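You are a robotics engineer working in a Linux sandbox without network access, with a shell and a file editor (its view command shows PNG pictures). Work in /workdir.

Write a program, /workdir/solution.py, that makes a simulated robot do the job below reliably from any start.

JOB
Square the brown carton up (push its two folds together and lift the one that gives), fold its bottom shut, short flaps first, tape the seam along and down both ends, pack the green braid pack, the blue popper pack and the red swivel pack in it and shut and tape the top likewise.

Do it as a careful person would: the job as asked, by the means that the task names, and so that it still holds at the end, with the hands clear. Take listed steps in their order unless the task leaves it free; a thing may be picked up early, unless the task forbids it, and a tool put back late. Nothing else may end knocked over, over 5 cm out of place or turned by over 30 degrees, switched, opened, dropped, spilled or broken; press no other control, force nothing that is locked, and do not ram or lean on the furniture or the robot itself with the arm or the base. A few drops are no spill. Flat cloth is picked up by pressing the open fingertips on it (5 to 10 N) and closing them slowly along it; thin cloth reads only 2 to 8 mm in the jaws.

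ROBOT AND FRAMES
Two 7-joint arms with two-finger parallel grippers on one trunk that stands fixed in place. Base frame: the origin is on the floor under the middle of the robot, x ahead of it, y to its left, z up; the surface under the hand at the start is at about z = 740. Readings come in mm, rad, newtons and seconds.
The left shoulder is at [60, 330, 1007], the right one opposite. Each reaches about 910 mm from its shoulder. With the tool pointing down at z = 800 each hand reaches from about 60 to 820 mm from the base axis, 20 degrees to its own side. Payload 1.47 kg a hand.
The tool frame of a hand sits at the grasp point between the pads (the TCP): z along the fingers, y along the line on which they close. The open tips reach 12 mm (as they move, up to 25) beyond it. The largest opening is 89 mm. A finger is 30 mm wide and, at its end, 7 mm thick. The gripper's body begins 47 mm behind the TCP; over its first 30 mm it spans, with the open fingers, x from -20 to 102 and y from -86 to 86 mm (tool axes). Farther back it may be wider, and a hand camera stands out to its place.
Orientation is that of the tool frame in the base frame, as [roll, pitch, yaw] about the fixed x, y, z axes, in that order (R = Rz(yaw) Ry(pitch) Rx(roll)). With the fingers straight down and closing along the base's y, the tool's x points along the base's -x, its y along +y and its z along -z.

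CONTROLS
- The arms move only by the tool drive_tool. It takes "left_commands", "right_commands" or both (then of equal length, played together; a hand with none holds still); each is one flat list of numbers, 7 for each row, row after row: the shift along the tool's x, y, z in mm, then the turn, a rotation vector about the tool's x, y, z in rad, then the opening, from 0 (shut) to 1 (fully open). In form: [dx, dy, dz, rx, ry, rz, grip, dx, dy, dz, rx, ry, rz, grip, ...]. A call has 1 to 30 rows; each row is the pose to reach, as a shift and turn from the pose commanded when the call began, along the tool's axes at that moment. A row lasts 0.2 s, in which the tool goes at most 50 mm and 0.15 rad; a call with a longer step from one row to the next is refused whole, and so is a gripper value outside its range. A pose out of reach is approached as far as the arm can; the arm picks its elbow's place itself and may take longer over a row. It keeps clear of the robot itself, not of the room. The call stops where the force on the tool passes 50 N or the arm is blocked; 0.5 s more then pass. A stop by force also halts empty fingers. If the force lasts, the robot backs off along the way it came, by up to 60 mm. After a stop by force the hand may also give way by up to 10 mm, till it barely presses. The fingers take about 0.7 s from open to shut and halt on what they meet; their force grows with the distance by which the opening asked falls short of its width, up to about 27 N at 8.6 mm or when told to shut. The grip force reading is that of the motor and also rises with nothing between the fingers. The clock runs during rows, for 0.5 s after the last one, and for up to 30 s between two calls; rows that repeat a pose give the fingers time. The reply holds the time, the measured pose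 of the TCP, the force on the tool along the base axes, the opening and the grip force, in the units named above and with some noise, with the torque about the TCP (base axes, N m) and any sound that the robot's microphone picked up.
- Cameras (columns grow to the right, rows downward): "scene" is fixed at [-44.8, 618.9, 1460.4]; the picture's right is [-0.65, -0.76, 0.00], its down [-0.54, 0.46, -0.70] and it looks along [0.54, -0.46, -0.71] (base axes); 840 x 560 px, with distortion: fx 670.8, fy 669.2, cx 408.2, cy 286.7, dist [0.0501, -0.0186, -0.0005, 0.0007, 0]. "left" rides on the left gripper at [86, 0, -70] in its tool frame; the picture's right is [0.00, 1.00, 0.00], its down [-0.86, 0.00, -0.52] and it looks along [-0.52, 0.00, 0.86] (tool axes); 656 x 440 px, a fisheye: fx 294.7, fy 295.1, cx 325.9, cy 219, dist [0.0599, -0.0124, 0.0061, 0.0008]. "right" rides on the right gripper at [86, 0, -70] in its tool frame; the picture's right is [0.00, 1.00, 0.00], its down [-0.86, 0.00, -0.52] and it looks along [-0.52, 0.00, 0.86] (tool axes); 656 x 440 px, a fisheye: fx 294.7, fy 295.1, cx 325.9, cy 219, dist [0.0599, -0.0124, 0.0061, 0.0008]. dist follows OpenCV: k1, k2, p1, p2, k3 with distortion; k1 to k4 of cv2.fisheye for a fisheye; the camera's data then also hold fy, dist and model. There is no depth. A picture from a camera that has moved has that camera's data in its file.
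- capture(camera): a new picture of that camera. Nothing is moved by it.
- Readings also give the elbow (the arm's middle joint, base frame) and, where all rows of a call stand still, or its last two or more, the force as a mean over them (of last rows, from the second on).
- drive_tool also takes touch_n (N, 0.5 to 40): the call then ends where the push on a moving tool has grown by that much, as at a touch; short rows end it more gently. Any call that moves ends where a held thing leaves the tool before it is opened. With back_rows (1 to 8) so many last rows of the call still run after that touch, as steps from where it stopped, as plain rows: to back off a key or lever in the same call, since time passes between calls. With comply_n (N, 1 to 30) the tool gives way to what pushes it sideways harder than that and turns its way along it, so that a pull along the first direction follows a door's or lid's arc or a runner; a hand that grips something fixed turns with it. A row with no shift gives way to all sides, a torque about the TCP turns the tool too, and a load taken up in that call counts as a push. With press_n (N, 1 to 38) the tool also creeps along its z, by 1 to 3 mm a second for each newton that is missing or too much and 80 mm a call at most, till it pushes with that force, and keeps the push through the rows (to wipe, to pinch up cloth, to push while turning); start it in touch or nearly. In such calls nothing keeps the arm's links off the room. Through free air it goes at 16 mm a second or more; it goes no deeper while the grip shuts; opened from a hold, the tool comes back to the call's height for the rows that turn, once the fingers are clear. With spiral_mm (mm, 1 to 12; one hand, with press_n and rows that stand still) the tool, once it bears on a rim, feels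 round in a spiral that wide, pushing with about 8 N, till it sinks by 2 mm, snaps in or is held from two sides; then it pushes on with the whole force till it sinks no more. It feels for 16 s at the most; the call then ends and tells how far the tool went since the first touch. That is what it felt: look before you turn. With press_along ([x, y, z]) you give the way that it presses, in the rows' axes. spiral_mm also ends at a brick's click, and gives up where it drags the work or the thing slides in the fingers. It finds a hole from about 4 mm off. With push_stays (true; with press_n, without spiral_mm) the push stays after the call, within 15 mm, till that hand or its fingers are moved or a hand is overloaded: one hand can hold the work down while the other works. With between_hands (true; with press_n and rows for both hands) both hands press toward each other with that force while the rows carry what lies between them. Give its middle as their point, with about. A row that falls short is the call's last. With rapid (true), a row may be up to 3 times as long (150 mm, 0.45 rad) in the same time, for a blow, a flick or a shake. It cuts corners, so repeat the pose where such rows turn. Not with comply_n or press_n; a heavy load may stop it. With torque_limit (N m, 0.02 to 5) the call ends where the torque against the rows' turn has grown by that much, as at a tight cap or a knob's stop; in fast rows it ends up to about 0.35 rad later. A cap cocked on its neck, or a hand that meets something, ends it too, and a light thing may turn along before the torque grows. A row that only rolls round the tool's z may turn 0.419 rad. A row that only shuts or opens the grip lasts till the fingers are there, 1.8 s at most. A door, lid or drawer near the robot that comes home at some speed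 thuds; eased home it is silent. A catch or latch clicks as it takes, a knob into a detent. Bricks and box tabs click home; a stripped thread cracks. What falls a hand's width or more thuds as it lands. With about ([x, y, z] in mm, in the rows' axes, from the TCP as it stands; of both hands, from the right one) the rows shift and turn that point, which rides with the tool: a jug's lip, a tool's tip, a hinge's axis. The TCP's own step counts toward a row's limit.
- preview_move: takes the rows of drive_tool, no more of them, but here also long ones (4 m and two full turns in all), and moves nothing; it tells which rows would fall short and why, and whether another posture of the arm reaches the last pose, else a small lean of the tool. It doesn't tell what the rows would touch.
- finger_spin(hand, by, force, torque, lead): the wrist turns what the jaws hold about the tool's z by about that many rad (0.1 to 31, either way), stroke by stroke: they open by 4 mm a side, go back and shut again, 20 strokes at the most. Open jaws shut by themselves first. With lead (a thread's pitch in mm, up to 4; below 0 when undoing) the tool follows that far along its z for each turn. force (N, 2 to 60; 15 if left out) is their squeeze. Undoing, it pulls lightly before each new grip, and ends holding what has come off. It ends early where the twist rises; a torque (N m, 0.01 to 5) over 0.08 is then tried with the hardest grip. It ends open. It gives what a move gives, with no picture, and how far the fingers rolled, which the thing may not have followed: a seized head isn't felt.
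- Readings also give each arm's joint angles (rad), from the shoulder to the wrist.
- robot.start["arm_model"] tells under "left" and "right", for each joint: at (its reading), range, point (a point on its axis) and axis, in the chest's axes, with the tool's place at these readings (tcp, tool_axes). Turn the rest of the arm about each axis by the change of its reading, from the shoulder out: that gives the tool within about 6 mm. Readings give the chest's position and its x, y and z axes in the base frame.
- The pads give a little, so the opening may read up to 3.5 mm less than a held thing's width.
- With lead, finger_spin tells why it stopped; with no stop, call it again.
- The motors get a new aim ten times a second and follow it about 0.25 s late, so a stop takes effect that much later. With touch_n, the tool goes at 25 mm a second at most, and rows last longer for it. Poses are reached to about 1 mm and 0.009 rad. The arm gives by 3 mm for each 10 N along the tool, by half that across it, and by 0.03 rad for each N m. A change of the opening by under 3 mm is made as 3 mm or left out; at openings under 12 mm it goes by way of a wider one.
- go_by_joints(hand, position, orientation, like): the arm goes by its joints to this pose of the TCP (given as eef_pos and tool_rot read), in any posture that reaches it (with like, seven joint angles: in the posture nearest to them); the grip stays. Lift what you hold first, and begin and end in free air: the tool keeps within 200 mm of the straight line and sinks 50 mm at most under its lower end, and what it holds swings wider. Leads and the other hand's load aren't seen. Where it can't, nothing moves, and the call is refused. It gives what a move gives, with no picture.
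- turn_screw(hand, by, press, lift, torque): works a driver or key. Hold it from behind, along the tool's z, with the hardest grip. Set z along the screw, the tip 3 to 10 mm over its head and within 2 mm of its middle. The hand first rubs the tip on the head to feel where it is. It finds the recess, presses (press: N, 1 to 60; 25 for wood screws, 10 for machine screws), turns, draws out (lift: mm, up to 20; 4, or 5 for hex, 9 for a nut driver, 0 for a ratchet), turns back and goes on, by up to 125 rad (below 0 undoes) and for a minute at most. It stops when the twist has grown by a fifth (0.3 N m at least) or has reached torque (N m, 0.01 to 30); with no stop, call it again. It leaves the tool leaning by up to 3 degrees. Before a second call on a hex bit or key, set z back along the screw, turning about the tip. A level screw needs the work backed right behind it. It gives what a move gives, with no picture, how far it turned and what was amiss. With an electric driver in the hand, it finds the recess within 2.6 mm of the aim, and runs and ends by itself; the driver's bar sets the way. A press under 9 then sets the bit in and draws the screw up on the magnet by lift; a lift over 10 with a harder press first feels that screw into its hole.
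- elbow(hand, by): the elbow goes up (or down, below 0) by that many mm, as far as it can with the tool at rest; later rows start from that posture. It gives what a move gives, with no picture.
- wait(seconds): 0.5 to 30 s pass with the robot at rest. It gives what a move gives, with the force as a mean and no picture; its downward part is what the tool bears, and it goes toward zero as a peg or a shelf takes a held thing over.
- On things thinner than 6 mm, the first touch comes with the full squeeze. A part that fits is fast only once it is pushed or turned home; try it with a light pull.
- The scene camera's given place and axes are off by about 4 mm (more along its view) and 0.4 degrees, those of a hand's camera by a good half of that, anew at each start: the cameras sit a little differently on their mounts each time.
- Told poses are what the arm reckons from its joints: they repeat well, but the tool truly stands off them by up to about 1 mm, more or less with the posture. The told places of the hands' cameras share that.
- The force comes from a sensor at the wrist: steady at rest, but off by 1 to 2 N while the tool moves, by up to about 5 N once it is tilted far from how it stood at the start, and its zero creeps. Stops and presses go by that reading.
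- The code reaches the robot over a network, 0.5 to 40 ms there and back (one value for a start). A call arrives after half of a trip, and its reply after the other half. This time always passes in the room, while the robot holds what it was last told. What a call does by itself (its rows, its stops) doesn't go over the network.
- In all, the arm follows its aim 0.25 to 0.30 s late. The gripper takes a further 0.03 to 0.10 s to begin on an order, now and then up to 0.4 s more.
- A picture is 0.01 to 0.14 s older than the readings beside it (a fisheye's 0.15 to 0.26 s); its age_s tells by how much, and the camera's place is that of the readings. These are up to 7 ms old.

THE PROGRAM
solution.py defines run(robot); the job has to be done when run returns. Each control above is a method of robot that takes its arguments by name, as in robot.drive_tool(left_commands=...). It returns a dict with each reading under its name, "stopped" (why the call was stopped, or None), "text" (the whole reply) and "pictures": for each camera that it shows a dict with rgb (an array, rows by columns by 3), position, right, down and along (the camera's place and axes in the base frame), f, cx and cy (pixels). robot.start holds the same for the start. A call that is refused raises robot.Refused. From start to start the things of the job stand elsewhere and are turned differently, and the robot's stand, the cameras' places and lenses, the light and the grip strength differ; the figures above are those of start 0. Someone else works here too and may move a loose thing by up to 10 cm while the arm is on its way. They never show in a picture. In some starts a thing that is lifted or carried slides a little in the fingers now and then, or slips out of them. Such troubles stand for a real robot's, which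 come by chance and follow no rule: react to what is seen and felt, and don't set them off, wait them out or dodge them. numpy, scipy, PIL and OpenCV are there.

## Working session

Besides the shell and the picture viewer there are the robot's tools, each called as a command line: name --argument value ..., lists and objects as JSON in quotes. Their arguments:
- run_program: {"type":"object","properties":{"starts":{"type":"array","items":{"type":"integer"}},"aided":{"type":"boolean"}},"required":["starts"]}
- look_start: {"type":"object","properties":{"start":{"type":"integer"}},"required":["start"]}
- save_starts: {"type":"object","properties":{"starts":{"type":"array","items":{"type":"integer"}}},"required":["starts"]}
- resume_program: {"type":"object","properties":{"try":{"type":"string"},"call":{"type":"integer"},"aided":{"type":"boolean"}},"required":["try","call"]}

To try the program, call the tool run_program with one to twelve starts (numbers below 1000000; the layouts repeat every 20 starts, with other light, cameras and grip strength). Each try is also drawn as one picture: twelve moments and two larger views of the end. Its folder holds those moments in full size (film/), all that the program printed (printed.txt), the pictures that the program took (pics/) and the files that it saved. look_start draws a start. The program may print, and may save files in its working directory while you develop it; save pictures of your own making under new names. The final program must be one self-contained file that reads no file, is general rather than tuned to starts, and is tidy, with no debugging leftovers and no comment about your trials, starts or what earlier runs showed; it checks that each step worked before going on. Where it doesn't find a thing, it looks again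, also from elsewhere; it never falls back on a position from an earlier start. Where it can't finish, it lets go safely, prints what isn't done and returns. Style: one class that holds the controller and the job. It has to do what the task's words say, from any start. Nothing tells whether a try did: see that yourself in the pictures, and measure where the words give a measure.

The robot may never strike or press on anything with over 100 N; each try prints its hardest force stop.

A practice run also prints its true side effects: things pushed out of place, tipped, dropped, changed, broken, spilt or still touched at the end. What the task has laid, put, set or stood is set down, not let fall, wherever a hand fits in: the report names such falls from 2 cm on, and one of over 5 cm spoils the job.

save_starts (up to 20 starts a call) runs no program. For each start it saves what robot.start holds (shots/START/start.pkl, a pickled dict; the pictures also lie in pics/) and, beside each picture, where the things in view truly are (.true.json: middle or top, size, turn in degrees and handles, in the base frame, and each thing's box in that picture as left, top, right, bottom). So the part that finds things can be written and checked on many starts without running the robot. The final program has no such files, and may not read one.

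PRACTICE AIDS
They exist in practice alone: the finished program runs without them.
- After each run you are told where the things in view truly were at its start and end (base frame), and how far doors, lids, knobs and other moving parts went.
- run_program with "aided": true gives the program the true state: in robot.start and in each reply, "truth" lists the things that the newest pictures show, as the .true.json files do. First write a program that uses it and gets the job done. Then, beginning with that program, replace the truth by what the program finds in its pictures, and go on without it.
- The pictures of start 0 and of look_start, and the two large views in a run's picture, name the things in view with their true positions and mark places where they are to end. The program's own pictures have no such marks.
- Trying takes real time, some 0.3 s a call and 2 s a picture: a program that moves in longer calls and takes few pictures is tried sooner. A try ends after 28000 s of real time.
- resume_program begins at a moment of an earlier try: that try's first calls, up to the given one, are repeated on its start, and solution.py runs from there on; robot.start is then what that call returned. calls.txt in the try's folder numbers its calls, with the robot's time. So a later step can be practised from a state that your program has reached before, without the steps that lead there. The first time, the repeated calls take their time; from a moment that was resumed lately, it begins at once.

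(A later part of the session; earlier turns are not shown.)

View /workdir/runs/056_start39/film.png

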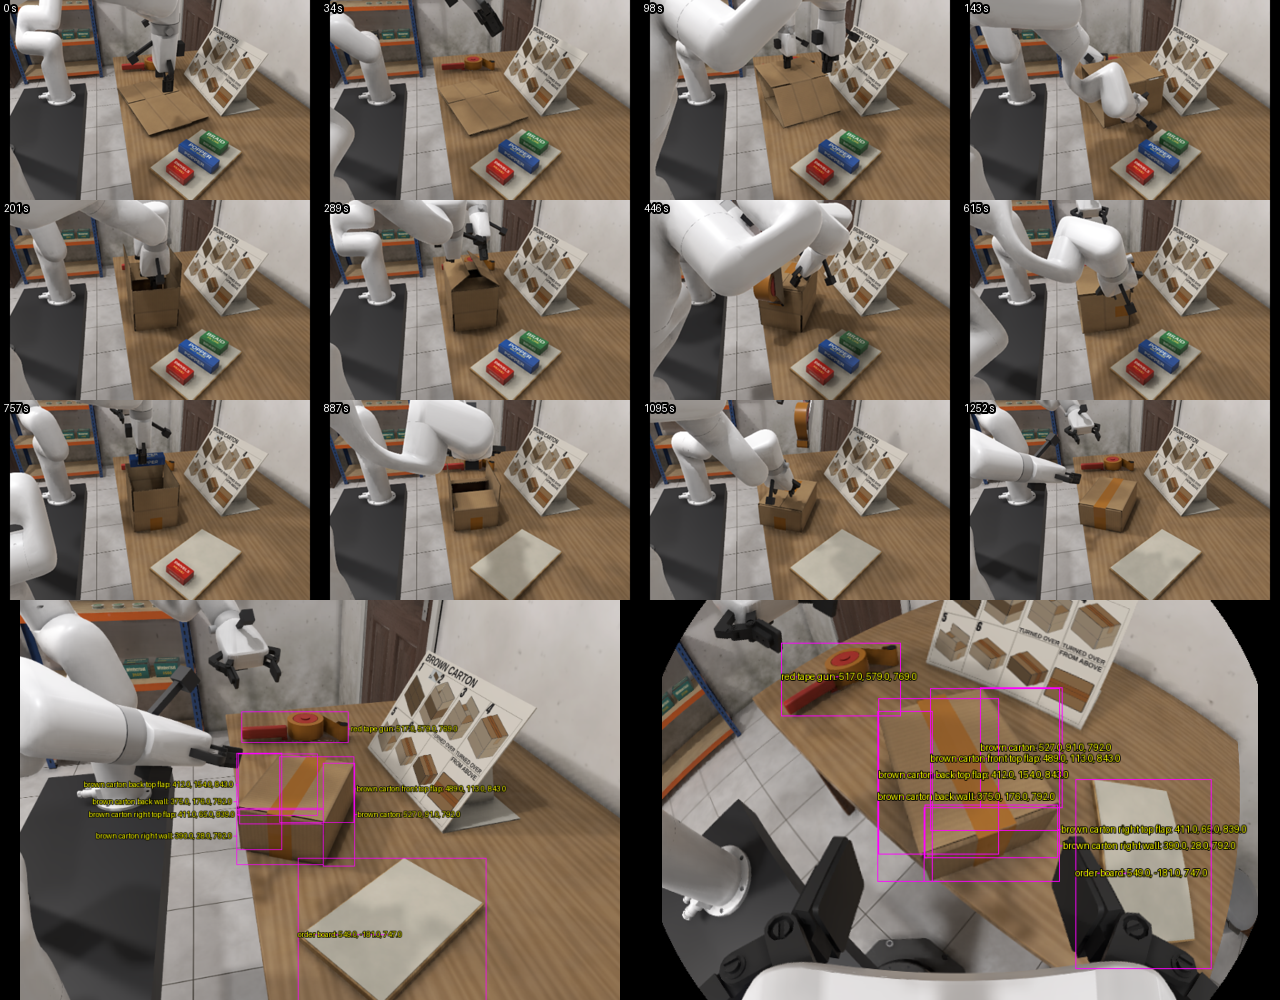

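```bash
cd /workdir; sed -n 420,860p solution.py
```

```text
        way = self.approach(lambda: {'left': [shift(v, on_top()) for v in stations]}, look)['left']
        self.drive({'left': way[1]})
        if not self.push('left', -Z, 9, 25):
            raise RuntimeError('the thing was not felt under the fingers')
        self.nudge('left', by, step=5)
        self.drive({'left': way[2:]}, step=20)
        look()

    def put_back(self, hand):
        """Sets what a hand holds down where it was taken from."""
        self.travel(hand, [shift(260 * Z, self.taken_from[hand]), self.taken_from[hand]])
        if hand == 'left':
            self.check_gun()
        home = self.taken_from[hand]
        self.drive({hand: shift(14 * Z, home)}, step=25, rest=1)
        if not self.push(hand, -Z, 4, 30):
            raise RuntimeError('nothing was felt under the thing')
        self.load[hand] = None
        self.set_grip(**{hand: min(1, (self.state[hand + '_opening'] + 30) / 89)})
        self.nudge(hand, -40 * home[:3, 2], step=10)
        self.nudge(hand, 150 * Z + 25 * home[:3, 2], loose=True)

    def back_off(self):
        """Lifts the hands clear after a failure; the gun goes first, as its tape may still hold on to the carton."""
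        self.call('wait', seconds=1)
        for hand in HANDS:
            self.aimed[hand], opening = self.at(hand), self.state[hand + '_opening']
            if opening < 89 * self.grip[hand] + 2:
                self.load[hand] = None
            elif self.load[hand] is None:
                self.set_grip(**{hand: min(1, (opening + 8) / 89)})
        for hands in [HANDS] if self.load['left'] is None else [['left'], ['right']]:
            for lift, backward in ((12, 1), (300, 0)):
                self.drive({hand: shift(np.clip(1080 - T[2, 3], 0, lift) * (Z - backward * T[:3, 2]), T)
                            for hand, T in self.aimed.items() if hand in hands}, step=lift / 20 + 3, loose=True)

    # ------------------------------------------------------------------ arm postures

    def forward(self, hand, Q):
        """For rows of joint angles: the tool's place and axes, and each joint's point and axis."""
        model, n = self.arm_model[hand], len(Q)
        R, t = np.tile(np.eye(3), (n, 1, 1)), np.tile(self.chest, (n, 1))
        points, axes = np.zeros((2, n, 7, 3))
        for j in range(7):
            axis, point = unit(model['axis'][j]), np.array(model['point'][j])
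            points[:, j], axes[:, j] = R @ point + t, R @ axis
            K, angle = np.cross(np.eye(3), axis), (Q[:, j] - model['at'][j])[:, None, None]
            R = R @ (np.eye(3) + np.sin(angle) * K + (1 - np.cos(angle)) * (K @ K))
            t = points[:, j] - R @ point
        return R @ np.array(model['tcp']) + t, R @ np.array(model['tool_axes']).T, points, axes

    def solve(self, hand, T, Q, rounds):
        """Moves rows of joint angles toward a pose by least steps, as the arm does; also gives what is left."""
        low, high = np.array(self.arm_model[hand]['range']).T
        for k in range(rounds + 1):
            p, R, points, axes = self.forward(hand, Q)
            turn = Rotation.from_matrix(T[:3, :3] @ R.transpose(0, 2, 1)).as_rotvec()
            error = np.hstack([(T[:3, 3] - p) / 300, turn])
            if k == rounds:
                return Q, np.abs(error).max(1)
            J = np.concatenate([np.cross(axes, p[:, None] - points) / 300, axes], 2)
            step = (J @ np.linalg.solve(J.transpose(0, 2, 1) @ J + .001 * np.eye(6), error[..., None]))[..., 0]
            Q = np.clip(Q + step * np.minimum(1, .4 / (np.abs(step).max(1, keepdims=True) + 1e-9)), low, high)

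    def balls(self, hand, Q):
        """Balls that fill the arm from the upper arm to the fingers, and its load, for rows of joint angles."""
        p, R, points, axes = self.forward(hand, Q)
        shoulder, upper, elbow, wrist = (points[:, j] for j in (1, 2, 3, 4))
        along = axes[:, 4] * np.sign(np.sum(axes[:, 4] * (wrist - elbow), 1, keepdims=True))
        centres = [shoulder + t * (upper - shoulder) for t in (.35, .7)] + [elbow]
        centres += [wrist - back * along for back in (280, 200, 130, 65, 0)]
        fingers = [[0, side * 42 * self.grip[hand], -8, 20] for side in (-1, 1)]
        held = np.vstack([GRIPPER_BALLS, fingers, NOTHING if self.load[hand] is None else self.load[hand]])
        centres = np.concatenate([np.stack(centres, 1), p[:, None] + held[:, :3] @ R.transpose(0, 2, 1)], 1)
        radii = np.concatenate([[62, 62, 68, 56, 52, 52, 55, 55], held[:, 3]])
        return np.concatenate([centres, np.broadcast_to(radii[:, None], (len(Q), len(radii), 1))], 2)

    def arm_balls(self, hand):
        return self.balls(hand, self.joints(hand)[None])[0]

    def own_gap(self, hand, balls):
        """How far the wrist, the hand and its load keep from the arm's own base and upper arm."""
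        base = np.array([[self.chest[0] + 60, 330 * SIDE[hand], z, 70] for z in (820, 910, 1000)])
        return np.minimum(gap(balls[:, 6:], base), gap(balls[:, 8:], balls[:, None, :3]))

    def strain(self, hand, Q, others):
        """How bad postures are: near a joint's end, twisted, folded tight, low, or near the robot or other balls."""
        low, high = np.array(self.arm_model[hand]['range']).T
        balls = self.balls(hand, Q)
        cost = 10 * np.maximum(.3 - np.minimum(Q - low, high - Q).min(1), 0)
        cost += np.maximum(np.abs(Q[:, [0, 2]]) - 1.8, 0) @ [2, 1] + np.maximum(-Q[:, 5] - .5, 0) / 2
        cost += 3 * np.maximum(.75 - Q[:, 3], 0) + 5 * np.maximum(Q[:, 3] - 2.7, 0) + 20 * np.maximum(Q[:, 3] - 2.88, 0)
        cost += np.maximum(1200 - balls[:, 2, 2], 0) / 300
        cost += np.maximum(TABLE + 150 - (balls[:, :8, 2] - balls[:, :8, 3]).min(1), 0) / 40
        mast = gap(balls, MAST_BALLS)
        for distance, margin in ((mast, 50), (self.own_gap(hand, balls), 30),
                                 (gap(balls[:, :10], others), 70), (gap(balls[:, 10:], others), 12)):
            cost += np.maximum(margin - distance, 0) / 30
        return cost + np.maximum(20 - mast, 0) / 10

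    def follow(self, hand, Q, way, others):
        """Follows a way from several postures: the worst strain of each, and the postures passed."""
        worst, passed = np.zeros(len(Q)), []
        for T in refine(way, 45, 10):
            before, (Q, error) = Q, self.solve(hand, T, Q, 3)
            cost = self.strain(hand, Q, others) + 200 * np.maximum(error - .004, 0)
            worst = np.maximum(worst, cost + 10 * np.maximum(np.abs(Q - before).max(1) - .4, 0))
            passed.append(Q)
        return worst, np.stack(passed, 1)

    def postures(self, hand, way, others):
        """Postures at the start of a way: their worst strain along it and the postures they pass, best first."""
        seeds = np.random.default_rng(0).uniform([-2, -1.2, -2, .8, -2.6, -1.2, -2.6],
                                                 [2, 1.2, 2, 2.6, 2.6, 2.4, 2.6], (150, 7))
        seeds[:40] = self.joints(hand) + (seeds[:40] - seeds.mean(0)) / 2
        Q, error = self.solve(hand, way[0], seeds, 25)
        cost, passed = self.follow(hand, Q[error < max(.003, error.min() + 1e-6)], way, others)
        order = np.argsort(cost)
        return cost[order], passed[order]

    def free(self, hand, paths, around):
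        """Whether paths of postures keep their distance from everything, or at least as much as their ends do."""
        Q = paths.reshape(-1, 7)
        balls = self.balls(hand, Q)
        x, y, z, radius = np.moveaxis(balls, 2, 0)
        behind = np.maximum.reduce([self.back[0] + .3 * (z - TABLE) - x, np.abs(y - self.back[1]) - 290, z - 1040])
        aside = np.minimum.reduce([800 - np.abs(y), x + 200, 1650 - z])
        spare = [(z - radius).min(1) - TABLE - 85, (behind - radius).min(1), aside.min(1), self.carton_gap(balls) - 30,
                 gap(balls, around) - 25, gap(balls, MAST_BALLS) - 15, self.own_gap(hand, balls) - 10,
                 300 * (2.8 - Q[:, 3])]
        spare = np.minimum(spare, 0).reshape(-1, *paths.shape[:2])
        return (spare.min(2) > spare[..., [0, -1]].min(2) - 6).all(0)

    def paths(self, hand, vias, targets):
        return np.concatenate([np.linspace(self.joints(hand), vias, 36, axis=1),
                               np.linspace(vias, targets, 24, axis=1)], 1)

    def swung(self, hand, vias, targets):
        """How far a hand's load travels on each path."""
        if self.load[hand] is None:
            return 0
        p, R = self.forward(hand, self.paths(hand, vias, targets)[:, ::5].reshape(-1, 7))[:2]
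        return norm(np.diff((p + R @ self.load[hand][:, :3].mean(0)).reshape(len(vias), -1, 3), axis=1), axis=2).sum(1)

    def route(self, hand, target, around, attempt):
        """Postures that lead through free air to a target, by a detour if need be; none if there is no such route."""
        here, (low, high) = self.joints(hand), np.array(self.arm_model[hand]['range']).T
        aside = np.random.default_rng(attempt).normal(0, np.linspace(.1 + .1 * attempt, 1.3, 599)[:, None], (599, 7))
        vias = np.vstack([target, np.clip((here + target) / 2 + aside, low + .25, high - .25)])
        lengths = norm(vias - here, axis=1) + norm(vias - target, axis=1) + self.swung(hand, vias, target) / 200
        for via in np.split(vias[np.argsort(lengths)], 30):
            for middle in via[self.free(hand, self.paths(hand, via, target), around)]:
                return [middle, target]
        return []

    # ------------------------------------------------------------------ pictures

    def picture(self, hand):
        return self.call('capture', camera=hand)['pictures'][hand]

    def look(self, hand, target):
        """A picture from a hand at rest, with its colours and the part that the robot hides in front of a target."""
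        time.sleep(.4)
        view = dict(self.picture(hand), hand=hand, evidence={})
        view['told'] = pose(view['position'], np.transpose([view['right'], view['down'], view['along']]))
        view['camera'], view['rays'] = view['told'] @ self.mount[hand], self.rays(view)
        view['range'], half = norm(target - view['position']), self.state[hand + '_opening'] / 2
        finger = ((9, 4, 17, 13), (0, 4, 14, 16), (0, 6, 0, 17), (0, 9, -18, 20), (0, 17, -42, 24))
        own = [[x, side * (half + out), z - (z > 0) * half ** 2 / 170, radius]
               for side in (-1, 1) for x, out, z, radius in finger]
        own += [[0, y, -75, 42] for y in (-50, -25, 0, 25, 50)]
        other = self.arm_balls(OTHER[hand])
        other = other[norm(other[:, :3] - view['position'], axis=1) < view['range']]
        view['clear'] = view['rays'][..., 2] > cos(61)
        for *centre, radius in carried(inv(view['camera']), np.vstack([carried(self.at(hand), np.array(own)), other])):
            view['clear'] &= view['rays'] @ centre < np.sqrt(max(np.dot(centre, centre) - radius ** 2, 0))
        light = np.log(cv2.GaussianBlur(view['rgb'].astype(np.float32), None, 1) + 6)
        view['tint'] = light - self.white.setdefault(hand, self.neutral(light))
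        return view

    @staticmethod
    def neutral(light):
        """A camera's colour cast, from a wide view: its bright parts that are least brown are floor and walls."""
        light = light[::3, 110:-110:3].reshape(-1, 3)
        light = light[light.sum(1) > np.median(light.sum(1))]
        order = np.argsort(light @ [1, 0, -1])
        return np.median(light[order[len(order) // 20:len(order) // 4]], 0)

    @staticmethod
    def bent(view, angle):
        """How far from its middle, in focal lengths, the fisheye shows what lies at an angle (rad) to its axis."""
        k, square = np.float32(view['dist']), angle * angle
        return angle * (1 + square * (k[0] + square * (k[1] + square * (k[2] + square * k[3]))))

    def rays(self, view):
        """Each pixel's line of sight, along the camera's axes."""
        rows, columns = np.indices(view['rgb'].shape[:2])
        u, v = (columns - view['cx']) / view['f'], (rows - view['cy']) / view['fy']
        radius, angles = np.hypot(u, v) + 1e-9, np.linspace(0, 1.5, 300)
        angle = np.interp(radius, self.bent(view, angles), angles)
        return np.dstack([u / radius * np.sin(angle), v / radius * np.sin(angle), np.cos(angle)]).astype(np.float32)

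    def pixels(self, view, x, y, z):
        """The columns and rows of points given along the camera's axes."""
        radius = np.sqrt(x * x + y * y) + 1e-6
        scale = self.bent(view, np.minimum(np.arctan2(radius, z), 1.5)) / radius
        return view['cx'] + view['f'] * scale * x, view['cy'] + view['fy'] * scale * y

    def sample(self, view, image, points):
        """An image's values at points of the room."""
        u, v = self.pixels(view, *place(inv(view['camera']), points).T[:, None].astype(np.float32))
        return cv2.remap(image.astype(np.float32), u, v, cv2.INTER_LINEAR)[0]

    def calibrate(self, views):
        """Corrects how the cameras sit on the hands, so that the lines of sight to spots seen twice meet."""
        sift, pairs = cv2.SIFT_create(1200, contrastThreshold=.015), []
        for view in views:
            grey = cv2.cvtColor(view['rgb'], cv2.COLOR_RGB2GRAY)
            spots, view['looks'] = sift.detectAndCompute(grey, view['clear'].astype(np.uint8))
            spots = np.float32([[spot.pt for spot in spots]]) - .25
            rays = cv2.remap(view['rays'], spots, None, cv2.INTER_LINEAR)[0].astype(float)
            view['spots'] = rays / norm(rays, axis=1, keepdims=True)
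        for a, b in itertools.combinations(views, 2):
            matches = cv2.BFMatcher().knnMatch(a['looks'], b['looks'], 2)
            alike = [(best.queryIdx, best.trainIdx) for best, second in matches if best.distance < .8 * second.distance]
            if len(alike) > 15 and norm(a['position'] - b['position']) > 60:
                pairs.append((a, b, a['spots'][np.transpose(alike)[0]], b['spots'][np.transpose(alike)[1]]))

        def misses(errors):
            self.mount = dict(zip(HANDS, small_poses(errors.reshape(2, 6) * MOUNT_ERROR)))
            for view in views:
                view['camera'] = view['told'] @ self.mount[view['hand']]
            angles = []
            for a, b, A, B in pairs:
                A = A @ a['camera'][:3, :3].T
                B = B @ b['camera'][:3, :3].T
                base = unit((b['camera'] - a['camera'])[:3, 3])
                angles.append(np.cross(A, B) @ base / np.sqrt(2.001 - (A @ base) ** 2 - (B @ base) ** 2))
            return np.concatenate(angles)
        errors = np.zeros(12)
        for scale in (.006, .0015) if pairs else ():
            fair = np.abs(misses(errors)) < 5 * scale
            errors = least_squares(lambda e: np.append(misses(e)[fair] / scale, e), errors, loss='cauchy').x
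            misses(errors)

    # ------------------------------------------------------------------ shapes in pictures

    @staticmethod
    def edge_maps(view):
        """For eight directions, how clearly an edge of brightness or colour runs through each pixel."""
        red, green, blue = np.moveaxis(np.log(view['rgb'].astype(np.float32) + 15), 2, 0)
        image = cv2.GaussianBlur(np.dstack([(red + green + blue) / 3, red - blue, 2 * (red - green)]), None, .7)
        slopes, maps = [cv2.Sobel(image, -1, 1 - k, k) for k in (0, 1)], []
        rows, columns = np.mgrid[-7:8, -7:8]
        for angle in np.arange(8) * 22.5:
            c, s = float(cos(angle)), float(sin(angle))
            streak = np.exp(-((c * columns + s * rows) / 5) ** 2 - ((c * rows - s * columns) / .7) ** 2)
            maps.append(norm(cv2.filter2D(c * slopes[1] - s * slopes[0], -1, streak / streak.sum()), axis=2))
        maps = np.dstack(maps)
        return maps / (maps + np.float32(KNEE * np.median(maps[view['clear']])))

    @staticmethod
    def coloured(view, colour):
        weights, least, worth = COLOURS[colour]
        return cv2.morphologyEx(np.float32(worth * (view['tint'] @ weights > least)), cv2.MORPH_CLOSE, np.ones((7, 7)))

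    def evidence(self, view, colour, blur):
        """The edge maps less their surroundings and, as a ninth map, the colour; all widened by a blur in mm."""
        if 'edges' not in view:
            view['edges'] = self.edge_maps(view)
        if view['evidence'].get(blur, [None])[0] != colour:
            sigma = max(.5, blur * view['f'] / view['range'])
            edges = cv2.GaussianBlur(view['edges'], None, sigma) - cv2.GaussianBlur(view['edges'], None, 4 + 2 * sigma)
            maps = np.dstack([edges, cv2.GaussianBlur(self.coloured(view, colour), None, sigma) - .7])
            maps = np.float16(maps * view['clear'][..., None])
            view['evidence'][blur] = colour, np.pad(maps, ((1, 1), (1, 1), (0, 0)))
        return view['evidence'][blur][1]

    @staticmethod
    def in_sight(points, faces, camera):
        """Which points no face hides."""
        normals = np.cross(faces[:, 1], faces[:, 2])
        into = inv(np.stack([faces[:, 1], faces[:, 2], normals / norm(normals, axis=1, keepdims=True)], 2))
        near = np.einsum('fij,fj->fi', into, camera - faces[:, 0])
        far = np.einsum('fij,pfj->pfi', into, points[:, None] - faces[:, 0])
        behind = far[..., 2] * np.sign(near[:, 2]) < -1.5
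        share = near[:, 2] / np.where(behind, near[:, 2] - far[..., 2], 1)
        through = near[:, :2] + (far[..., :2] - near[:, :2]) * share[..., None]
        return ~(behind & (np.abs(through - .5) < .501).all(2)).any(1)

    def marks(self, view, shape, T, spacing):
        """Points on the visible edges and faces of a shape: their places, directions (none on faces) and weights."""
        edges = np.array(shape.edges, float)
        faces = np.array(shape.faces, float)
        camera = place(inv(T), view['camera'][:3, 3])
        lengths = norm(edges[:, 1] - edges[:, 0], axis=1)
        counts = np.ceil(lengths / spacing).astype(int)
        owner = np.repeat(np.arange(len(edges)), counts)
        share = np.concatenate([(np.arange(n) + .5) / n for n in counts])
        runs = (edges[:, 1] - edges[:, 0])[owner]
        points = edges[owner, 0] + share[:, None] * runs
        seen = self.in_sight(points, faces, camera)
        points, runs, owner = points[seen], runs[seen] / lengths[owner[seen], None], owner[seen]
        sights = np.float32((points - camera) / norm(points - camera, axis=1, keepdims=True))
        across = np.float32(np.cross(runs, sights) + 1e-9)
        weights = (lengths / counts)[owner] * norm(across, axis=1)
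        across, scale = across / norm(across, axis=1, keepdims=True), float(norm(camera))
        apart = (1 - sights @ sights.T) * float(scale / spacing) ** 2 + (across @ sights.T * scale / 4) ** 2
        apart += 4 - 4 * (across @ across.T) ** 2
        crowd = np.exp(-np.minimum(apart, 20)) @ np.float32(weights) / (2.5 * spacing)
        weights /= np.maximum(crowd, 1)     # edges in one line count once
        shares = (.06, .35, .65, .94)
        patches = np.array(list(itertools.product([1], shares, shares))) @ faces
        normals = np.cross(faces[:, 1], faces[:, 2])[:, None]
        areas = np.abs(((patches - camera) * normals).sum(2)) / norm(patches - camera, axis=2)
        seen = self.in_sight(np.vstack(patches), faces, camera)
        patches, areas = np.vstack(patches)[seen], (areas.ravel() * lengths.sum() / areas.sum() / 5)[seen]
        return np.vstack([points, patches]), np.vstack([runs, 0 * patches]), np.append(weights, areas)

    def match(self, view, colour, marks, poses, blur):
        """For each pose and mark, how well the picture bears it out."""
        points, runs, weights = marks
        poses = (inv(view['camera']) @ poses)[:, :3].astype(np.float32)
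        local = poses[..., :3] @ points.T.astype(np.float32) + poses[..., 3:]
        u, v = self.pixels(view, *local.transpose(1, 0, 2))
        ahead = self.pixels(view, *(local + poses[..., :3] @ runs.T.astype(np.float32)).transpose(1, 0, 2))
        layer = np.where(runs.any(1), np.rint(np.arctan2(ahead[1] - v, ahead[0] - u) * (8 / np.pi)).astype(int) % 8, 8)
        maps = self.evidence(view, colour, blur)
        rows, columns = np.clip(v + 1.5, 0, len(maps) - 1), np.clip(u + 1.5, 0, maps.shape[1] - 1)
        return maps[rows.astype(int), columns.astype(int), layer] * weights

    def score(self, views, shape, T, blur=1.5):
        """How well the pictures bear out a shape at a pose."""
        return sum(self.match(view, shape.colour, self.marks(view, shape, T, 6), T[None], blur).sum() for view in views)

    def support(self, views, shape, T):
        """The score per length of the edges that the pictures could show."""
        shown = .25 * sum(norm(np.subtract(*edge)) for edge in shape.edges)
        for view in views:
            points, runs, weights = self.marks(view, shape, T, 6)
            shown += self.sample(view, view['clear'], place(T, points)) @ (weights * runs.any(1))
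        return self.score(views, shape, T, 1) / shown

    def fit(self, views, shape, start, spread):
        """The pose of a shape that suits the pictures best, within a spread (three shifts, three turns) of a start."""
        size = np.ptp(np.reshape(shape.edges, (-1, 3)), axis=0).max()
        chance, spread, per_mm = np.random.default_rng(0), np.array(spread, float), np.repeat([.8, 100 / size], 3)
        blurs = [blur for blur in (10, 6, 3) if blur < spread.max() / 8] + [1.5, 1.5, 1.5]
        count = int(np.clip(3 * np.prod(np.maximum(spread / per_mm / blurs[0], 1)), 600, 40000))
        tries, best = chance.uniform(-1, 1, (count, 6)) * spread, start
        for stage, blur in enumerate(blurs):
            poses, scores = start @ small_poses(tries), 0
            for view in views:
                marks = self.marks(view, shape, best, size / (9 if len(tries) > 2000 else 25))
                scores = scores + np.concatenate([self.match(view, shape.colour, marks, poses[k:k + 1000], blur).sum(1)
                                                  for k in range(0, len(poses), 1000)])
            order = np.argsort(-scores)
            if stage == len(blurs) - 1:
                return start @ small_poses(tries[order[:20]].mean(0))[0]
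            cells = np.rint(tries[order] / per_mm / blur / 2)
            distinct = order[np.sort(np.unique(cells, return_index=True, axis=0)[1])]
            kept = tries[distinct[:60 >> stage if stage < len(blurs) - 2 else 1]]
            best, jitter = poses[order[0]], chance.normal(0, 1, (600, 6)) * np.minimum(spread, blur * per_mm)
            tries = np.vstack([kept, np.resize(kept, (600, 6)) + jitter])

    # ------------------------------------------------------------------ finding

    def seek(self, views, name, guesses, reach, turn):
        """Searches round some guesses (a shape and a pose each). Gives the number and pose of the best."""
        fits = [(k, self.fit(views, shape, T, (span, span, 0, 0, 0, angle)))
                for k, (shape, T) in enumerate(guesses) for span, angle in ((12, 4), (reach, turn))]
        best, T = max(fits, key=lambda fit: self.score(views, guesses[fit[0]][0], fit[1]))
        shape = guesses[best][0]
        if self.support(views, shape, T) < LEAST_SUPPORT * COLOURS[shape.colour][2]:
            raise RuntimeError(f'the {name} is not found')
        return best, T

    def survey(self):
        """Looks over the table from above, at each attempt from elsewhere, and finds the things on it."""
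        views, first = [], self.spot is None
        for hand, y in (('right', -150), ('left', 300)):
            side, aside = SIDE[hand], 60 * (self.attempt % 3)
            sights = [([390, y + 140 * side, 1230], [500, y - 140 * side, TABLE], Z),
                      ([470, y + 90 * side, 1260], [480, y + 60 * side, TABLE], rot(Z, 70 * side)[:, 0])] * first
            sights += [([360 + aside, y + 60 * side, 1250], [560, y + 60 * side, TABLE], X),
                       ([480, y + aside * side, 1300], [500, y, TABLE], X)]
            self.nudge(hand, max(1120 - self.at(hand)[2, 3], 0) * Z, loose=True)
            self.grip[hand] = 1
            for camera, target, up in sights:
                self.travel(hand, [viewing(camera, target, up)])
                views.append(self.look(hand, np.array(target)))
        if first:
            self.calibrate(views)
            self.find_things(views[2:4] + views[6:])
        else:
            self.find_again(views)

    def find_things(self, views):
        """Finds all things for the first time and picks a spot for the work."""
        flat = carton_shape(90, FLAT, self.flaps)
        self.box = self.seek(views, 'carton', [(flat, flat_pose(510, 150, 0))], 220, 45)[1]
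        self.gun = self.seek(views[2:], 'tape gun', [(gun_shape(), flat_pose(540, 500, 0, GUN_LEVEL))], 250, 60)[1]
        for colour, size in PACKS.items():
            guess = block(size, colour), flat_pose(500, -200, 0, BOARD)
            self.packs[colour] = self.seek(views[:2], colour + ' pack', [guess], 250, 90)[1]
        under = flat_pose(*np.mean([T[:2, 3] for T in self.packs.values()], 0), 0)
        self.board = self.seek(views[:2], 'board', [(block(BOARD_SIZE, 'white'), under)], 70, 90)[1]
        rim, (x, y) = Shape([[-300 * Y, 300 * Y]], [[-300 * Y, 30 * X, 600 * Y]], 'brown'), self.box[:2, 3]
        edge = self.fit(views, rim, flat_pose(x - 200, 100, 0), (120, 0, 0, 0, 0, 2))[0, 3]
        beside_board = outline(self.board, BOARD_SIZE)[:, 1].max() + 168
        self.spot = np.array([max(edge + 122, min(x - 10, 450)), min(max(100, beside_board), y + 20)])
        self.back = (x + 150, y)

    def find_again(self, views):
        """Finds the things after a failure, when they may have been pushed or have fallen."""
        states = self.likely_states()
        guesses = [(carton_shape(*state, self.flaps), self.box) for state in states]
        best, self.box = self.seek(views, 'carton', guesses, 220, 45)
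        self.roll, self.wall = states[best]
        guesses = [(gun_shape(flipped), flat_pose(self.back[0] - 50, self.back[1] + 270, yaw, GUN_LEVEL))
                   for flipped in (False, True) for yaw in range(0, 360, 90)]
        best, self.gun = self.seek(views[2:], 'tape gun', guesses, 320, 45)
        self.flipped = best > 3
        for colour in self.packs:
            with suppress(RuntimeError):
                self.seek_pack(views[:2], colour, 300)

    def likely_states(self):
        """The rolls and wall angles that a failed step may have left the carton with."""
        if self.roll == 90 and not self.flaps[-1].any():
            return [(90, wall) for wall in (FLAT, 15, 30, 45, 60, 75, 90, 105)] + [(180, 90)]
        return [((self.roll + turn) % 360, 90) for turn in ((0, -90, 90) if len(self.packs) == len(PACKS) else (0,))]

    def find_box(self, hands=HANDS):
        """Like the other finders, gives how far the thing was from where it was thought to be."""
        known = self.box
        self.seek_box(hands)
        return moved(known, self.box)

    def seek_box(self, hands):
        views = [self.look(hand, np.append(self.box[:2, 3], (TABLE + 2 * self.carton_top()) / 3)) for hand in hands]
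```

```bash
cd /workdir; sed -n 860,1230p solution.py
```

```text
        views = [self.look(hand, np.append(self.box[:2, 3], (TABLE + 2 * self.carton_top()) / 3)) for hand in hands]
        self.box = self.seek(views, 'carton', [(carton_shape(self.roll, self.wall, self.flaps), self.box)], 110, 25)[1]
        return views

    def watch(self, hands=HANDS, measure=None, low=False):
        """Looks at the carton from over its ends and may take a measure of it. Gives the pictures."""
        middle = np.append(self.box[:2, 3], self.carton_top())
        for hand in hands:
            side, self.grip[hand] = SIDE[hand], 1
            turn = rot(Z, side * max(side * heading(self.box), -5))
            high = turn @ [-30 - 50 * (self.attempt % 2), 220 * side, 270]
            sight = viewing(middle + ([50 + 50 * side, 300 * side, 190] if low else high), middle - 110 * Z, Z)
            if steps_between(self.aimed[hand], sight, 25, 6) > 1:
                self.travel(hand, [sight])
        views = self.seek_box(hands)
        if measure:
            measure(views)
            self.box = self.fit(views, carton_shape(self.roll, self.wall, self.flaps), self.box, (8, 8, 0, 0, 0, 2))
        return views

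    def measure_wall(self, views):
        guesses = [(wall, self.box @ pose(85 * (cos(wall) - cos(self.wall)) * Y))
                   for wall in np.arange(max(self.wall - 20, FLAT), self.wall + 20)]
        scores = [self.score(views, carton_shape(90, wall, self.flaps), T) for wall, T in guesses]
        self.wall, self.box = guesses[np.argmax(scores)]

    def measure_flaps(self, views, which):
        """Angles near the expected one count double, as a flap's rim at another may line up with some edge."""
        flaps = self.flaps[self.upper_end()]
        for k in which:
            angles, scores = np.arange(0, 91 if k < 2 else 67, 3), []
            weights = 1 + (np.abs(angles - flaps[k]) < 12)
            for angle in angles:
                flaps[k] = angle
                scores.append(self.score(views, carton_shape(self.roll, 90, self.flaps), self.box, 2))
            flaps[k] = angles[np.argmax((scores - np.median(scores)) * weights)]

    def tape_contrast(self, view, y, z=0):
        """How much more orange than the card both sides of the seam are, at a place on the lid or an end wall."""
        points = [[x * side, y + step * (z == 0), z + step * (z < 0)]
                  for xs in ((5, 11), (42, 50)) for side in (-1, 1) for x in xs for step in range(-6, 7, 2)]
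        tints = self.sample(view, view['tint'] @ [1, 0, -1], place(self.lid(), points)).reshape(2, 2, -1)
        return np.median(tints[0], 1).min() - np.median(tints[1])

    def find_gun(self):
        known = self.gun
        views = [self.look('left', known[:3, 3])]
        self.gun = self.seek(views, 'tape gun', [(gun_shape(self.flipped), known)], 110, 40)[1]
        return moved(known, self.gun)

    def check_gun(self):
        """Measures how the gun sits in the fingers."""
        known = self.at('left') @ inv(self.gun_grasp)
        views = [self.look('left', place(known, [36, 11, 24]))]
        fits = [self.fit(views, gun_shape(), known, spread) for spread in ((10, 1, 8, 0, 8, 0), (20, 1, 35, 0, 22, 0))]
        gun = max(fits, key=lambda T: self.score(views, gun_shape(), T))
        if self.support(views, gun_shape(), gun) < LEAST_SUPPORT:
            raise RuntimeError('the tape gun is not seen in the fingers')
        self.gun_grasp = inv(gun) @ self.at('left')
        self.taken_from['left'] = self.gun @ self.gun_grasp

    def on_board(self, T, inset):
        return (np.abs(place(inv(self.board), T[:3, 3])) < np.divide(BOARD_SIZE, 2) - inset)[:2].all()

    def seek_pack(self, views, colour, reach):
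        """A pack that was lifted may have fallen on another side, so that its sizes come in another order."""
        known, sizes = self.packs[colour], [PACKS[colour]]
        if colour == self.lifted:
            sizes = [size for size in itertools.permutations(PACKS[colour]) if size[0] > size[1]]
        for level in (BOARD, TABLE):
            guesses = [(block(size, colour), flat_pose(*known[:2, 3], heading(known), level)) for size in sizes]
            best, T = self.seek(views, colour + ' pack', guesses, reach, 90)
            if self.on_board(T, -5):
                break
        self.packs[colour], self.size[colour] = T, sizes[best]

    def find_pack(self, colour):
        """Finds a pack, and the board and the other packs if they are in sight."""
        known = self.packs[colour]
        views = [self.look('right', known[:3, 3])]
        with suppress(RuntimeError):
            self.board = self.seek(views, 'board', [(block(BOARD_SIZE, 'white'), self.board)], 110, 30)[1]
        self.seek_pack(views, colour, 110)
        for other in [other for other in self.packs if other != colour]:
            with suppress(RuntimeError):
                self.seek_pack(views, other, 110)
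        return moved(known, self.packs[colour])

    # ------------------------------------------------------------------ squaring

    def lower_wall(self):
        """The frame under the middle of the lying carton's lower wall."""
        return self.box @ pose(85 * cos(self.wall) * Y)

    def make_room(self):
        """Draws the flat carton aside if a finger wouldn't fit between a fold and the board or the gun."""
        for _ in range(4):
            board = place(inv(self.lower_wall()), outline(self.board, BOARD_SIZE))
            gun = carried(inv(self.lower_wall()) @ self.gun, GUN_BALLS)
            least = board[np.abs(board[:, 0]) < 25, 1].max(initial=-999) - RIGHT_FOLD + 36
            most = (gun[:, 1] - gun[:, 3])[np.abs(gun[:, 0]) < gun[:, 3] + 20].min(initial=999) - LEFT_FOLD - 42
            aside = np.clip(0, least, most) if least < most else (least + most) / 2
            if abs(aside) < 5:
                return
            by = (aside + 2 * np.sign(aside)) * self.box[:3, 1]
            self.drag(lambda: self.box @ touching(10 * Z, UPRIGHT, (0, 0, 12)), by, self.find_box)
        raise RuntimeError('no room beside the flat carton')

    def square(self):
        if self.wall > FLAT:
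            self.watch(measure=self.measure_wall)
        if self.wall < 10:
            self.make_room()
        if self.wall < 55:
            self.raise_walls()
        for hold in (6, 20, 30):
            self.set_creases(hold)
            self.watch(measure=self.measure_wall)
            if self.wall > 86:
                break
        if abs(self.wall - 90) > 8:
            raise RuntimeError('the carton does not stay square')
        self.wall = 90

    def raise_walls(self):
        """Pushes the two folds together and lifts the right one till the walls stand."""
        def blocker(out, up=0, tilt=0):
            point = [0, LEFT_FOLD + 8 - tilt / 12 + out, 1.5 + tilt / 12 + up]
            return self.lower_wall() @ touching(point, rot(X, -tilt) @ UPRIGHT)

        def lifter(out, up=0, angle=self.wall):
            height = 2.5 + 171 * (sin(angle) - sin(FLAT)) - angle / 9 + up
            return self.lower_wall() @ touching([0, RIGHT_FOLD + 163 - 171 * cos(angle) - out, height], UPRIGHT)

        # The walls' angle, the squeeze and how far the carton has slid to the right.
        stages = np.array([(2, 8, 0), (6, 16, 0), (10, 22, 0), (15, 18, 3), (25, 12, 10),
                           (35, 8, 20), (50, 5, 45), (65, 3, 75), (80, 2, 100), (90, 2, 110)])
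        stages = stages[stages[:, 0] >= self.wall]
        stages[:, 2] -= stages[0, 2]

        def plan():
            lifting = [lifter(slid - lead / 2, 0, angle) for angle, lead, slid in stages]
            blocking = [blocker(-slid - lead / 2, 0, np.clip(angle - 30, 0, 45)) for angle, lead, slid in stages]
            return {'right': [lifter(9, 170), lifter(9, 12), *lifting],
                    'left': [blocker(14, 170), blocker(14, 12), *blocking]}
        self.set_grip(left=0, right=0)
        ways = self.approach(plan, self.find_box)
        self.drive({hand: shift(25 * Z, ways[hand][1]) for hand in HANDS})
        zero = self.force('left')
        if self.drive({'left': blocker(14, 1.5), 'right': lifter(9, 1.5)}, step=4, touch_n=4):
            raise RuntimeError('the fingers did not get down beside the folds')
        self.drive({'left': blocker(14), 'right': lifter(9)})
        for k, (angle, _, _) in enumerate(stages, 2):
            self.drive({hand: ways[hand][k] for hand in HANDS}, step=6)
            if not (1 if 5 < angle < 40 else -9) < self.pushing('left', -self.box[:3, 1], zero) < 42:
                raise RuntimeError('the walls did not rise')
        self.box, self.wall = self.lower_wall() @ pose(-(stages[-1, 2] + 2) * Y), 90
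        self.press('right', 10)
        if (self.at('right') - ways['right'][-1])[2, 3] < -12:
            raise RuntimeError('the raised fold was lost')
        self.drive({'left': [shift(self.box[:3, :3] @ [0, 40, 40], self.aimed['left']), self.on_tube(90, 60, 170)]})

    def on_tube(self, angle, up, y=30):
        """The left fingertip over the upper wall of the lying carton, whose end walls stand at an angle."""
        return self.lower_wall() @ touching([0, y - 169 * cos(angle), 7 + 169 * sin(angle) + up], UPRIGHT)

    def set_creases(self, hold):
        """Leans the walls far past square and holds them there, so that they spring back to square."""
        angle, self.grip['left'] = self.wall, 0
        self.travel('left', [self.on_tube(angle, 60), self.on_tube(angle, 0), self.on_tube(135, 0)])
        self.drive({'left': self.on_tube(angle, 12)})
        if not self.push('left', -Z, 7, 25):
            raise RuntimeError('the upper wall was not felt')
        sunk = (self.aimed['left'] - self.on_tube(angle, 0))[2, 3]
        if self.at('right')[2, 3] < 1000:
            self.nudge('right', self.box[:3, :3] @ [0, -8, 15], step=5)
            self.nudge('right', self.box[:3, :3] @ [0, -60, 80])
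        self.drive({'left': [self.on_tube(a, sunk) for a in np.linspace(angle, 133, 10)]}, step=6)
        self.call('wait', seconds=hold)
        self.drive({'left': [self.on_tube(a, sunk + (133 - a) / 6) for a in np.linspace(133, 88, 10)]}, step=6)
        self.drive({'left': self.on_tube(88, 90)}, step=20)
        self.box, self.wall = self.lower_wall(), 90

    # ------------------------------------------------------------------ turning and folding

    def upper_end(self):
        return {0: 1, 180: -1}.get(self.roll)

    def lid(self):
        """The frame in the middle of the upper face, as it lies when the flaps are shut."""
        return shift((MIDDLE_HEIGHT[self.roll] + HALF_HEIGHT) * Z, self.box)

    def carton_top(self):
        if self.upper_end() is None:
            return TABLE + 7 + 170 * sin(self.wall)
        return self.lid()[2, 3] + LONG_FLAP * cos(min(90, self.flaps[self.upper_end()].min()))

    def carton_gap(self, balls):
        """The least distance from each set of balls to the carton."""
        if self.box is None:
            return np.full(len(balls), 999)
        half = [137 if self.roll % 180 else 92, 127 + 85 * abs(cos(self.wall)), self.carton_top() - TABLE]
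        return (norm(np.maximum(np.abs(place(inv(self.box), balls[..., :3])) - half, 0), axis=2) - balls[..., 3]).min(1)

    def turn_to(self, roll, yaw=0):
        """Stands the carton on the work spot, with its top (roll 0) or its bottom (180) up."""
        if self.roll != roll and heading(self.box) < -12:       # a roll from there brings the right arm near the mast
            self.carry(flat_pose(*self.spot, 0))
        while self.roll != roll:
            self.carry(flat_pose(*self.spot, 0), 90)
        if moved(self.box, flat_pose(*self.spot, yaw)) > 35:
            self.carry(flat_pose(*self.spot, yaw))

    def carry(self, target, roll=0):
        """Clamps the carton by its end walls and sets it down at a target, rolled about the seam's axis."""
        begun, rolled = self.roll, (self.roll + roll) % 360
        first, last = MIDDLE_HEIGHT[self.roll], MIDDLE_HEIGHT[rolled]
        high = 175 if roll else first + 8
        toward_top = 18 if 0 in (self.roll, rolled) else 0
        clear = self.carton_top() - TABLE + 60

        def clamp(hand, t, height, gap, slant=None):
            side, frame = SIDE[hand], blend(self.box, target, t)
            point = rot(Y, begun + t * roll) @ [0, side * (HALF_LENGTH + gap), toward_top] + height * Z
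            if slant is None:       # the left wrist keeps away from its shoulder
                slant = roll * (t - .5 + (hand == 'left') * (510 - frame[0, 3]) / 650)
            R = rot(Y, slant) @ aim([0, -side * cos(55), -sin(55)], -Z)
            return frame @ touching(point, R, (-15, 0, 21))

        def move(stations, **options):
            self.drive({hand: [clamp(hand, *station) for station in stations] for hand in HANDS}, **options)

        def squeeze():
            return np.mean([self.pushing(hand, -SIDE[hand] * self.box[:3, 1], zero[hand]) for hand in HANDS])

        def plan():
            stations = ((0, clear, 70, -25), (0, first, 22), (0, high, 0), (.5, high, 0),
                        (1, high, 0), (1, last, 0), (1, 280, 65, -20))
            return {hand: [clamp(hand, *station) for station in stations] for hand in HANDS}
        self.set_grip(left=.55, right=.55)
        self.approach(plan, self.find_box)
        move([(0, first + 50, 30), (0, first, 22)])
        zero, gap = {hand: self.force(hand) for hand in HANDS}, -2.
        move([(0, first, gap)], step=5, rest=1)
        for _ in range(3):
            if abs(squeeze() - 9) > 1.5:
                gap += np.clip(.6 * (squeeze() - 9), -4, 4)
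                move([(0, first, gap)], step=3, rest=1)
        if squeeze() < 5:
            raise RuntimeError('the carton was not felt between the hands')
        move([(0, high, gap)], step=15)
        move([(t, high, gap) for t in np.linspace(0, 1, 16)[1:]], step=15)
        move([(1, last + 6, gap)], step=12)
        move([(1, last - 1, gap)], step=3)
        move([(1, last - 1, 6)], step=3)
        move([(1, last, 25)], step=10)
        self.box, self.roll = target, rolled
        move([(1, last + 40, 50), (1, self.carton_top() - TABLE + 50, 65, -20)], loose=True)
        self.watch()

    def fold(self, roll):
        """Folds an end's short flaps, then its long ones; holds them down for longer if they spring back."""
        self.turn_to(roll)
        flaps = self.flaps[self.upper_end()]
        for fold, which, least in ((self.fold_short_flaps, [0, 1], 65), (self.fold_long_flaps, [2, 3], 36)):
            for hold in (5, 12, 25):
                if flaps[which].min() < least:
                    fold(hold)
                    self.watch(measure=lambda views: self.measure_flaps(views, which))
            if flaps[which].min() < least:
                raise RuntimeError('the flaps spring back too far')

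    def fold_short_flaps(self, hold):
        """Folds both short flaps at once, far past shut, so that they stay nearly down."""
        def finger(hand, angle, out=0, up=0):
            side = SIDE[hand]
            R = rot(X, -10 * side) @ aim(-Z, side * Y)
            along, edge = (72, -15) if angle <= 80 else (46, 15)
            hinge = [0, side * (SHORT_HINGE[1] + out), SHORT_HINGE[2] - HALF_HEIGHT + up]
            return self.lid() @ touching(rot(X, side * angle) @ [0, 2 * side, along] + hinge, R, (edge, 0, 25))

        begin = max(0, self.flaps[self.upper_end()][:2].min() - 10)
        angles = [*np.arange(begin, 80, 10), 80, 90, 102, 115, 127]

        def plan():
            return {hand: [finger(hand, 0, 25, 70), finger(hand, begin, 14)] + [finger(hand, a) for a in angles]
                    for hand in HANDS}
        self.set_grip(left=0, right=0)
        ways = self.approach(plan, self.find_box)
        self.drive({hand: ways[hand][1] for hand in HANDS}, step=15)
        self.drive({hand: ways[hand][2:] for hand in HANDS}, step=8)
        self.call('wait', seconds=hold)
        self.drive({hand: [finger(hand, a) for a in (115, 102, 90, 80, 65, 50)] for hand in HANDS}, step=8)
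        self.drive({hand: finger(hand, 0, 0, 80) for hand in HANDS})
        self.flaps[self.upper_end()][:2] = 74

    def on_long_flap(self, hand, angle, y, out=0, up=0):
        """The left fingertip on the far long flap, or the right one on the near one."""
        side = SIDE[hand]
        along = 76 - min(angle, 50) / 5
        hinge = [side * (LONG_HINGE[0] + 15 + out), y, LONG_HINGE[2] - HALF_HEIGHT + 4 + up]
        point = rot(Y, -side * angle) @ [2 * side, 0, along] + hinge
        return self.lid() @ touching(point, rot(X, -35 * side) @ UPRIGHT)

    def sweep(self, hand, y, angles=(0, 12, 25, 38, 50, 62, 74, 84, 93)):
        return [self.on_long_flap(hand, angle, y) for angle in angles]

    def far_flap(self):
        return 2 if self.roll else 3

    def fold_far_flap(self):
        """One hand keeps the short flaps down while the other folds the far long flap over them."""
        def keeper(up):
            return self.lid() @ touching([-28, 0, up - 3], rot(Y, -20) @ UPRIGHT, (0, 0, 12))

        def plan():
            return {'right': [keeper(135), keeper(35), keeper(0)],
                    'left': [self.on_long_flap('left', 0, 130, 25, 70), self.on_long_flap('left', 0, 85, 12),
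                             *self.sweep('left', 85), *self.sweep('left', 10, (30, 93))]}
        self.set_grip(left=0, right=1)
        ways = self.approach(plan, self.find_box)
        self.drive({'right': ways['right'][1]}, step=15)
        self.drive({'right': ways['right'][2]}, step=5)
        self.drive({'left': ways['left'][1]}, step=15)
        self.drive({'left': self.sweep('left', 85)}, step=6)
        self.call('wait', seconds=4)
        self.drive({'right': [keeper(20), keeper(135)]}, step=15)
        back = [*self.sweep('left', 85, (75, 60, 45, 30)), self.on_long_flap('left', 30, 130, 0, 70)]
        self.drive({'left': back}, step=10)
        self.flaps[self.upper_end()][[0, 1, self.far_flap()]] = 88, 88, 51

    def fold_long_flaps(self, hold):
        """One hand presses the far long flap shut, and so holds the carton, while the other folds the near one."""
        def plan():
            return {'left': [self.on_long_flap('left', 25, 60, 0, 70), *self.sweep('left', 10)[2:]],
                    'right': [self.on_long_flap('right', 0, -50, 25, 70),
                              self.on_long_flap('right', 0, 0, 12), *self.sweep('right', 0)]}
        if self.flaps[self.upper_end()][self.far_flap()] < 15:
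            self.fold_far_flap()
        self.set_grip(left=0, right=0)
        ways = self.approach(plan, self.find_box)
        self.drive({'left': ways['left'][1]}, step=15)
        self.drive({'left': ways['left'][2:-1]}, step=8)
        self.press('left', 14)
        self.drive({'right': ways['right'][1]}, step=15)
        self.drive({'right': ways['right'][2:]}, step=6)
        self.call('wait', seconds=hold + 3)
        self.drive({hand: self.sweep(hand, y, (75, 60, 45, 30)) for hand, y in zip(HANDS, (10, 0))}, step=8)
        self.drive({hand: self.on_long_flap(hand, 25, 60 * SIDE[hand], 0, 70) for hand in HANDS})
        self.flaps[self.upper_end()][:] = 88, 88, 51, 51

    # ------------------------------------------------------------------ taping

    def with_gun(self, y, z, slope):
        """The left hand's pose with the gun's roller over the seam; the handle leads along y, raised by a slope."""
        return self.lid() @ touching([0, y, z], aim(-X, -cos(slope) * Y - sin(slope) * Z), ROLLER) @ self.gun_grasp

    def gun_ready(self):
        return self.with_gun(200, 130, 55)

    def tack_way(self):
        stations = ((40, 100), (5, 25), (5, ROLLER_RADIUS), (100, ROLLER_RADIUS), (170, 100))
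        return [self.with_gun(y, z, 55) for y, z in stations]

    def strip_way(self):
        end = HALF_LENGTH + ROLLER_RADIUS
        stations = ((0, 110, 80), (-end - 25, 60, 90), (-end - 12, -50, 90), (-end, 12, 90), (-90, 12, 85),
                    (60, 12, 48), (end, 12, 28), (end, -50, 28), (end + 80, -10, 35), (end + 70, 100, 50))
        return [self.with_gun(*station) for station in stations]

    def gun_place(self, reach):
```

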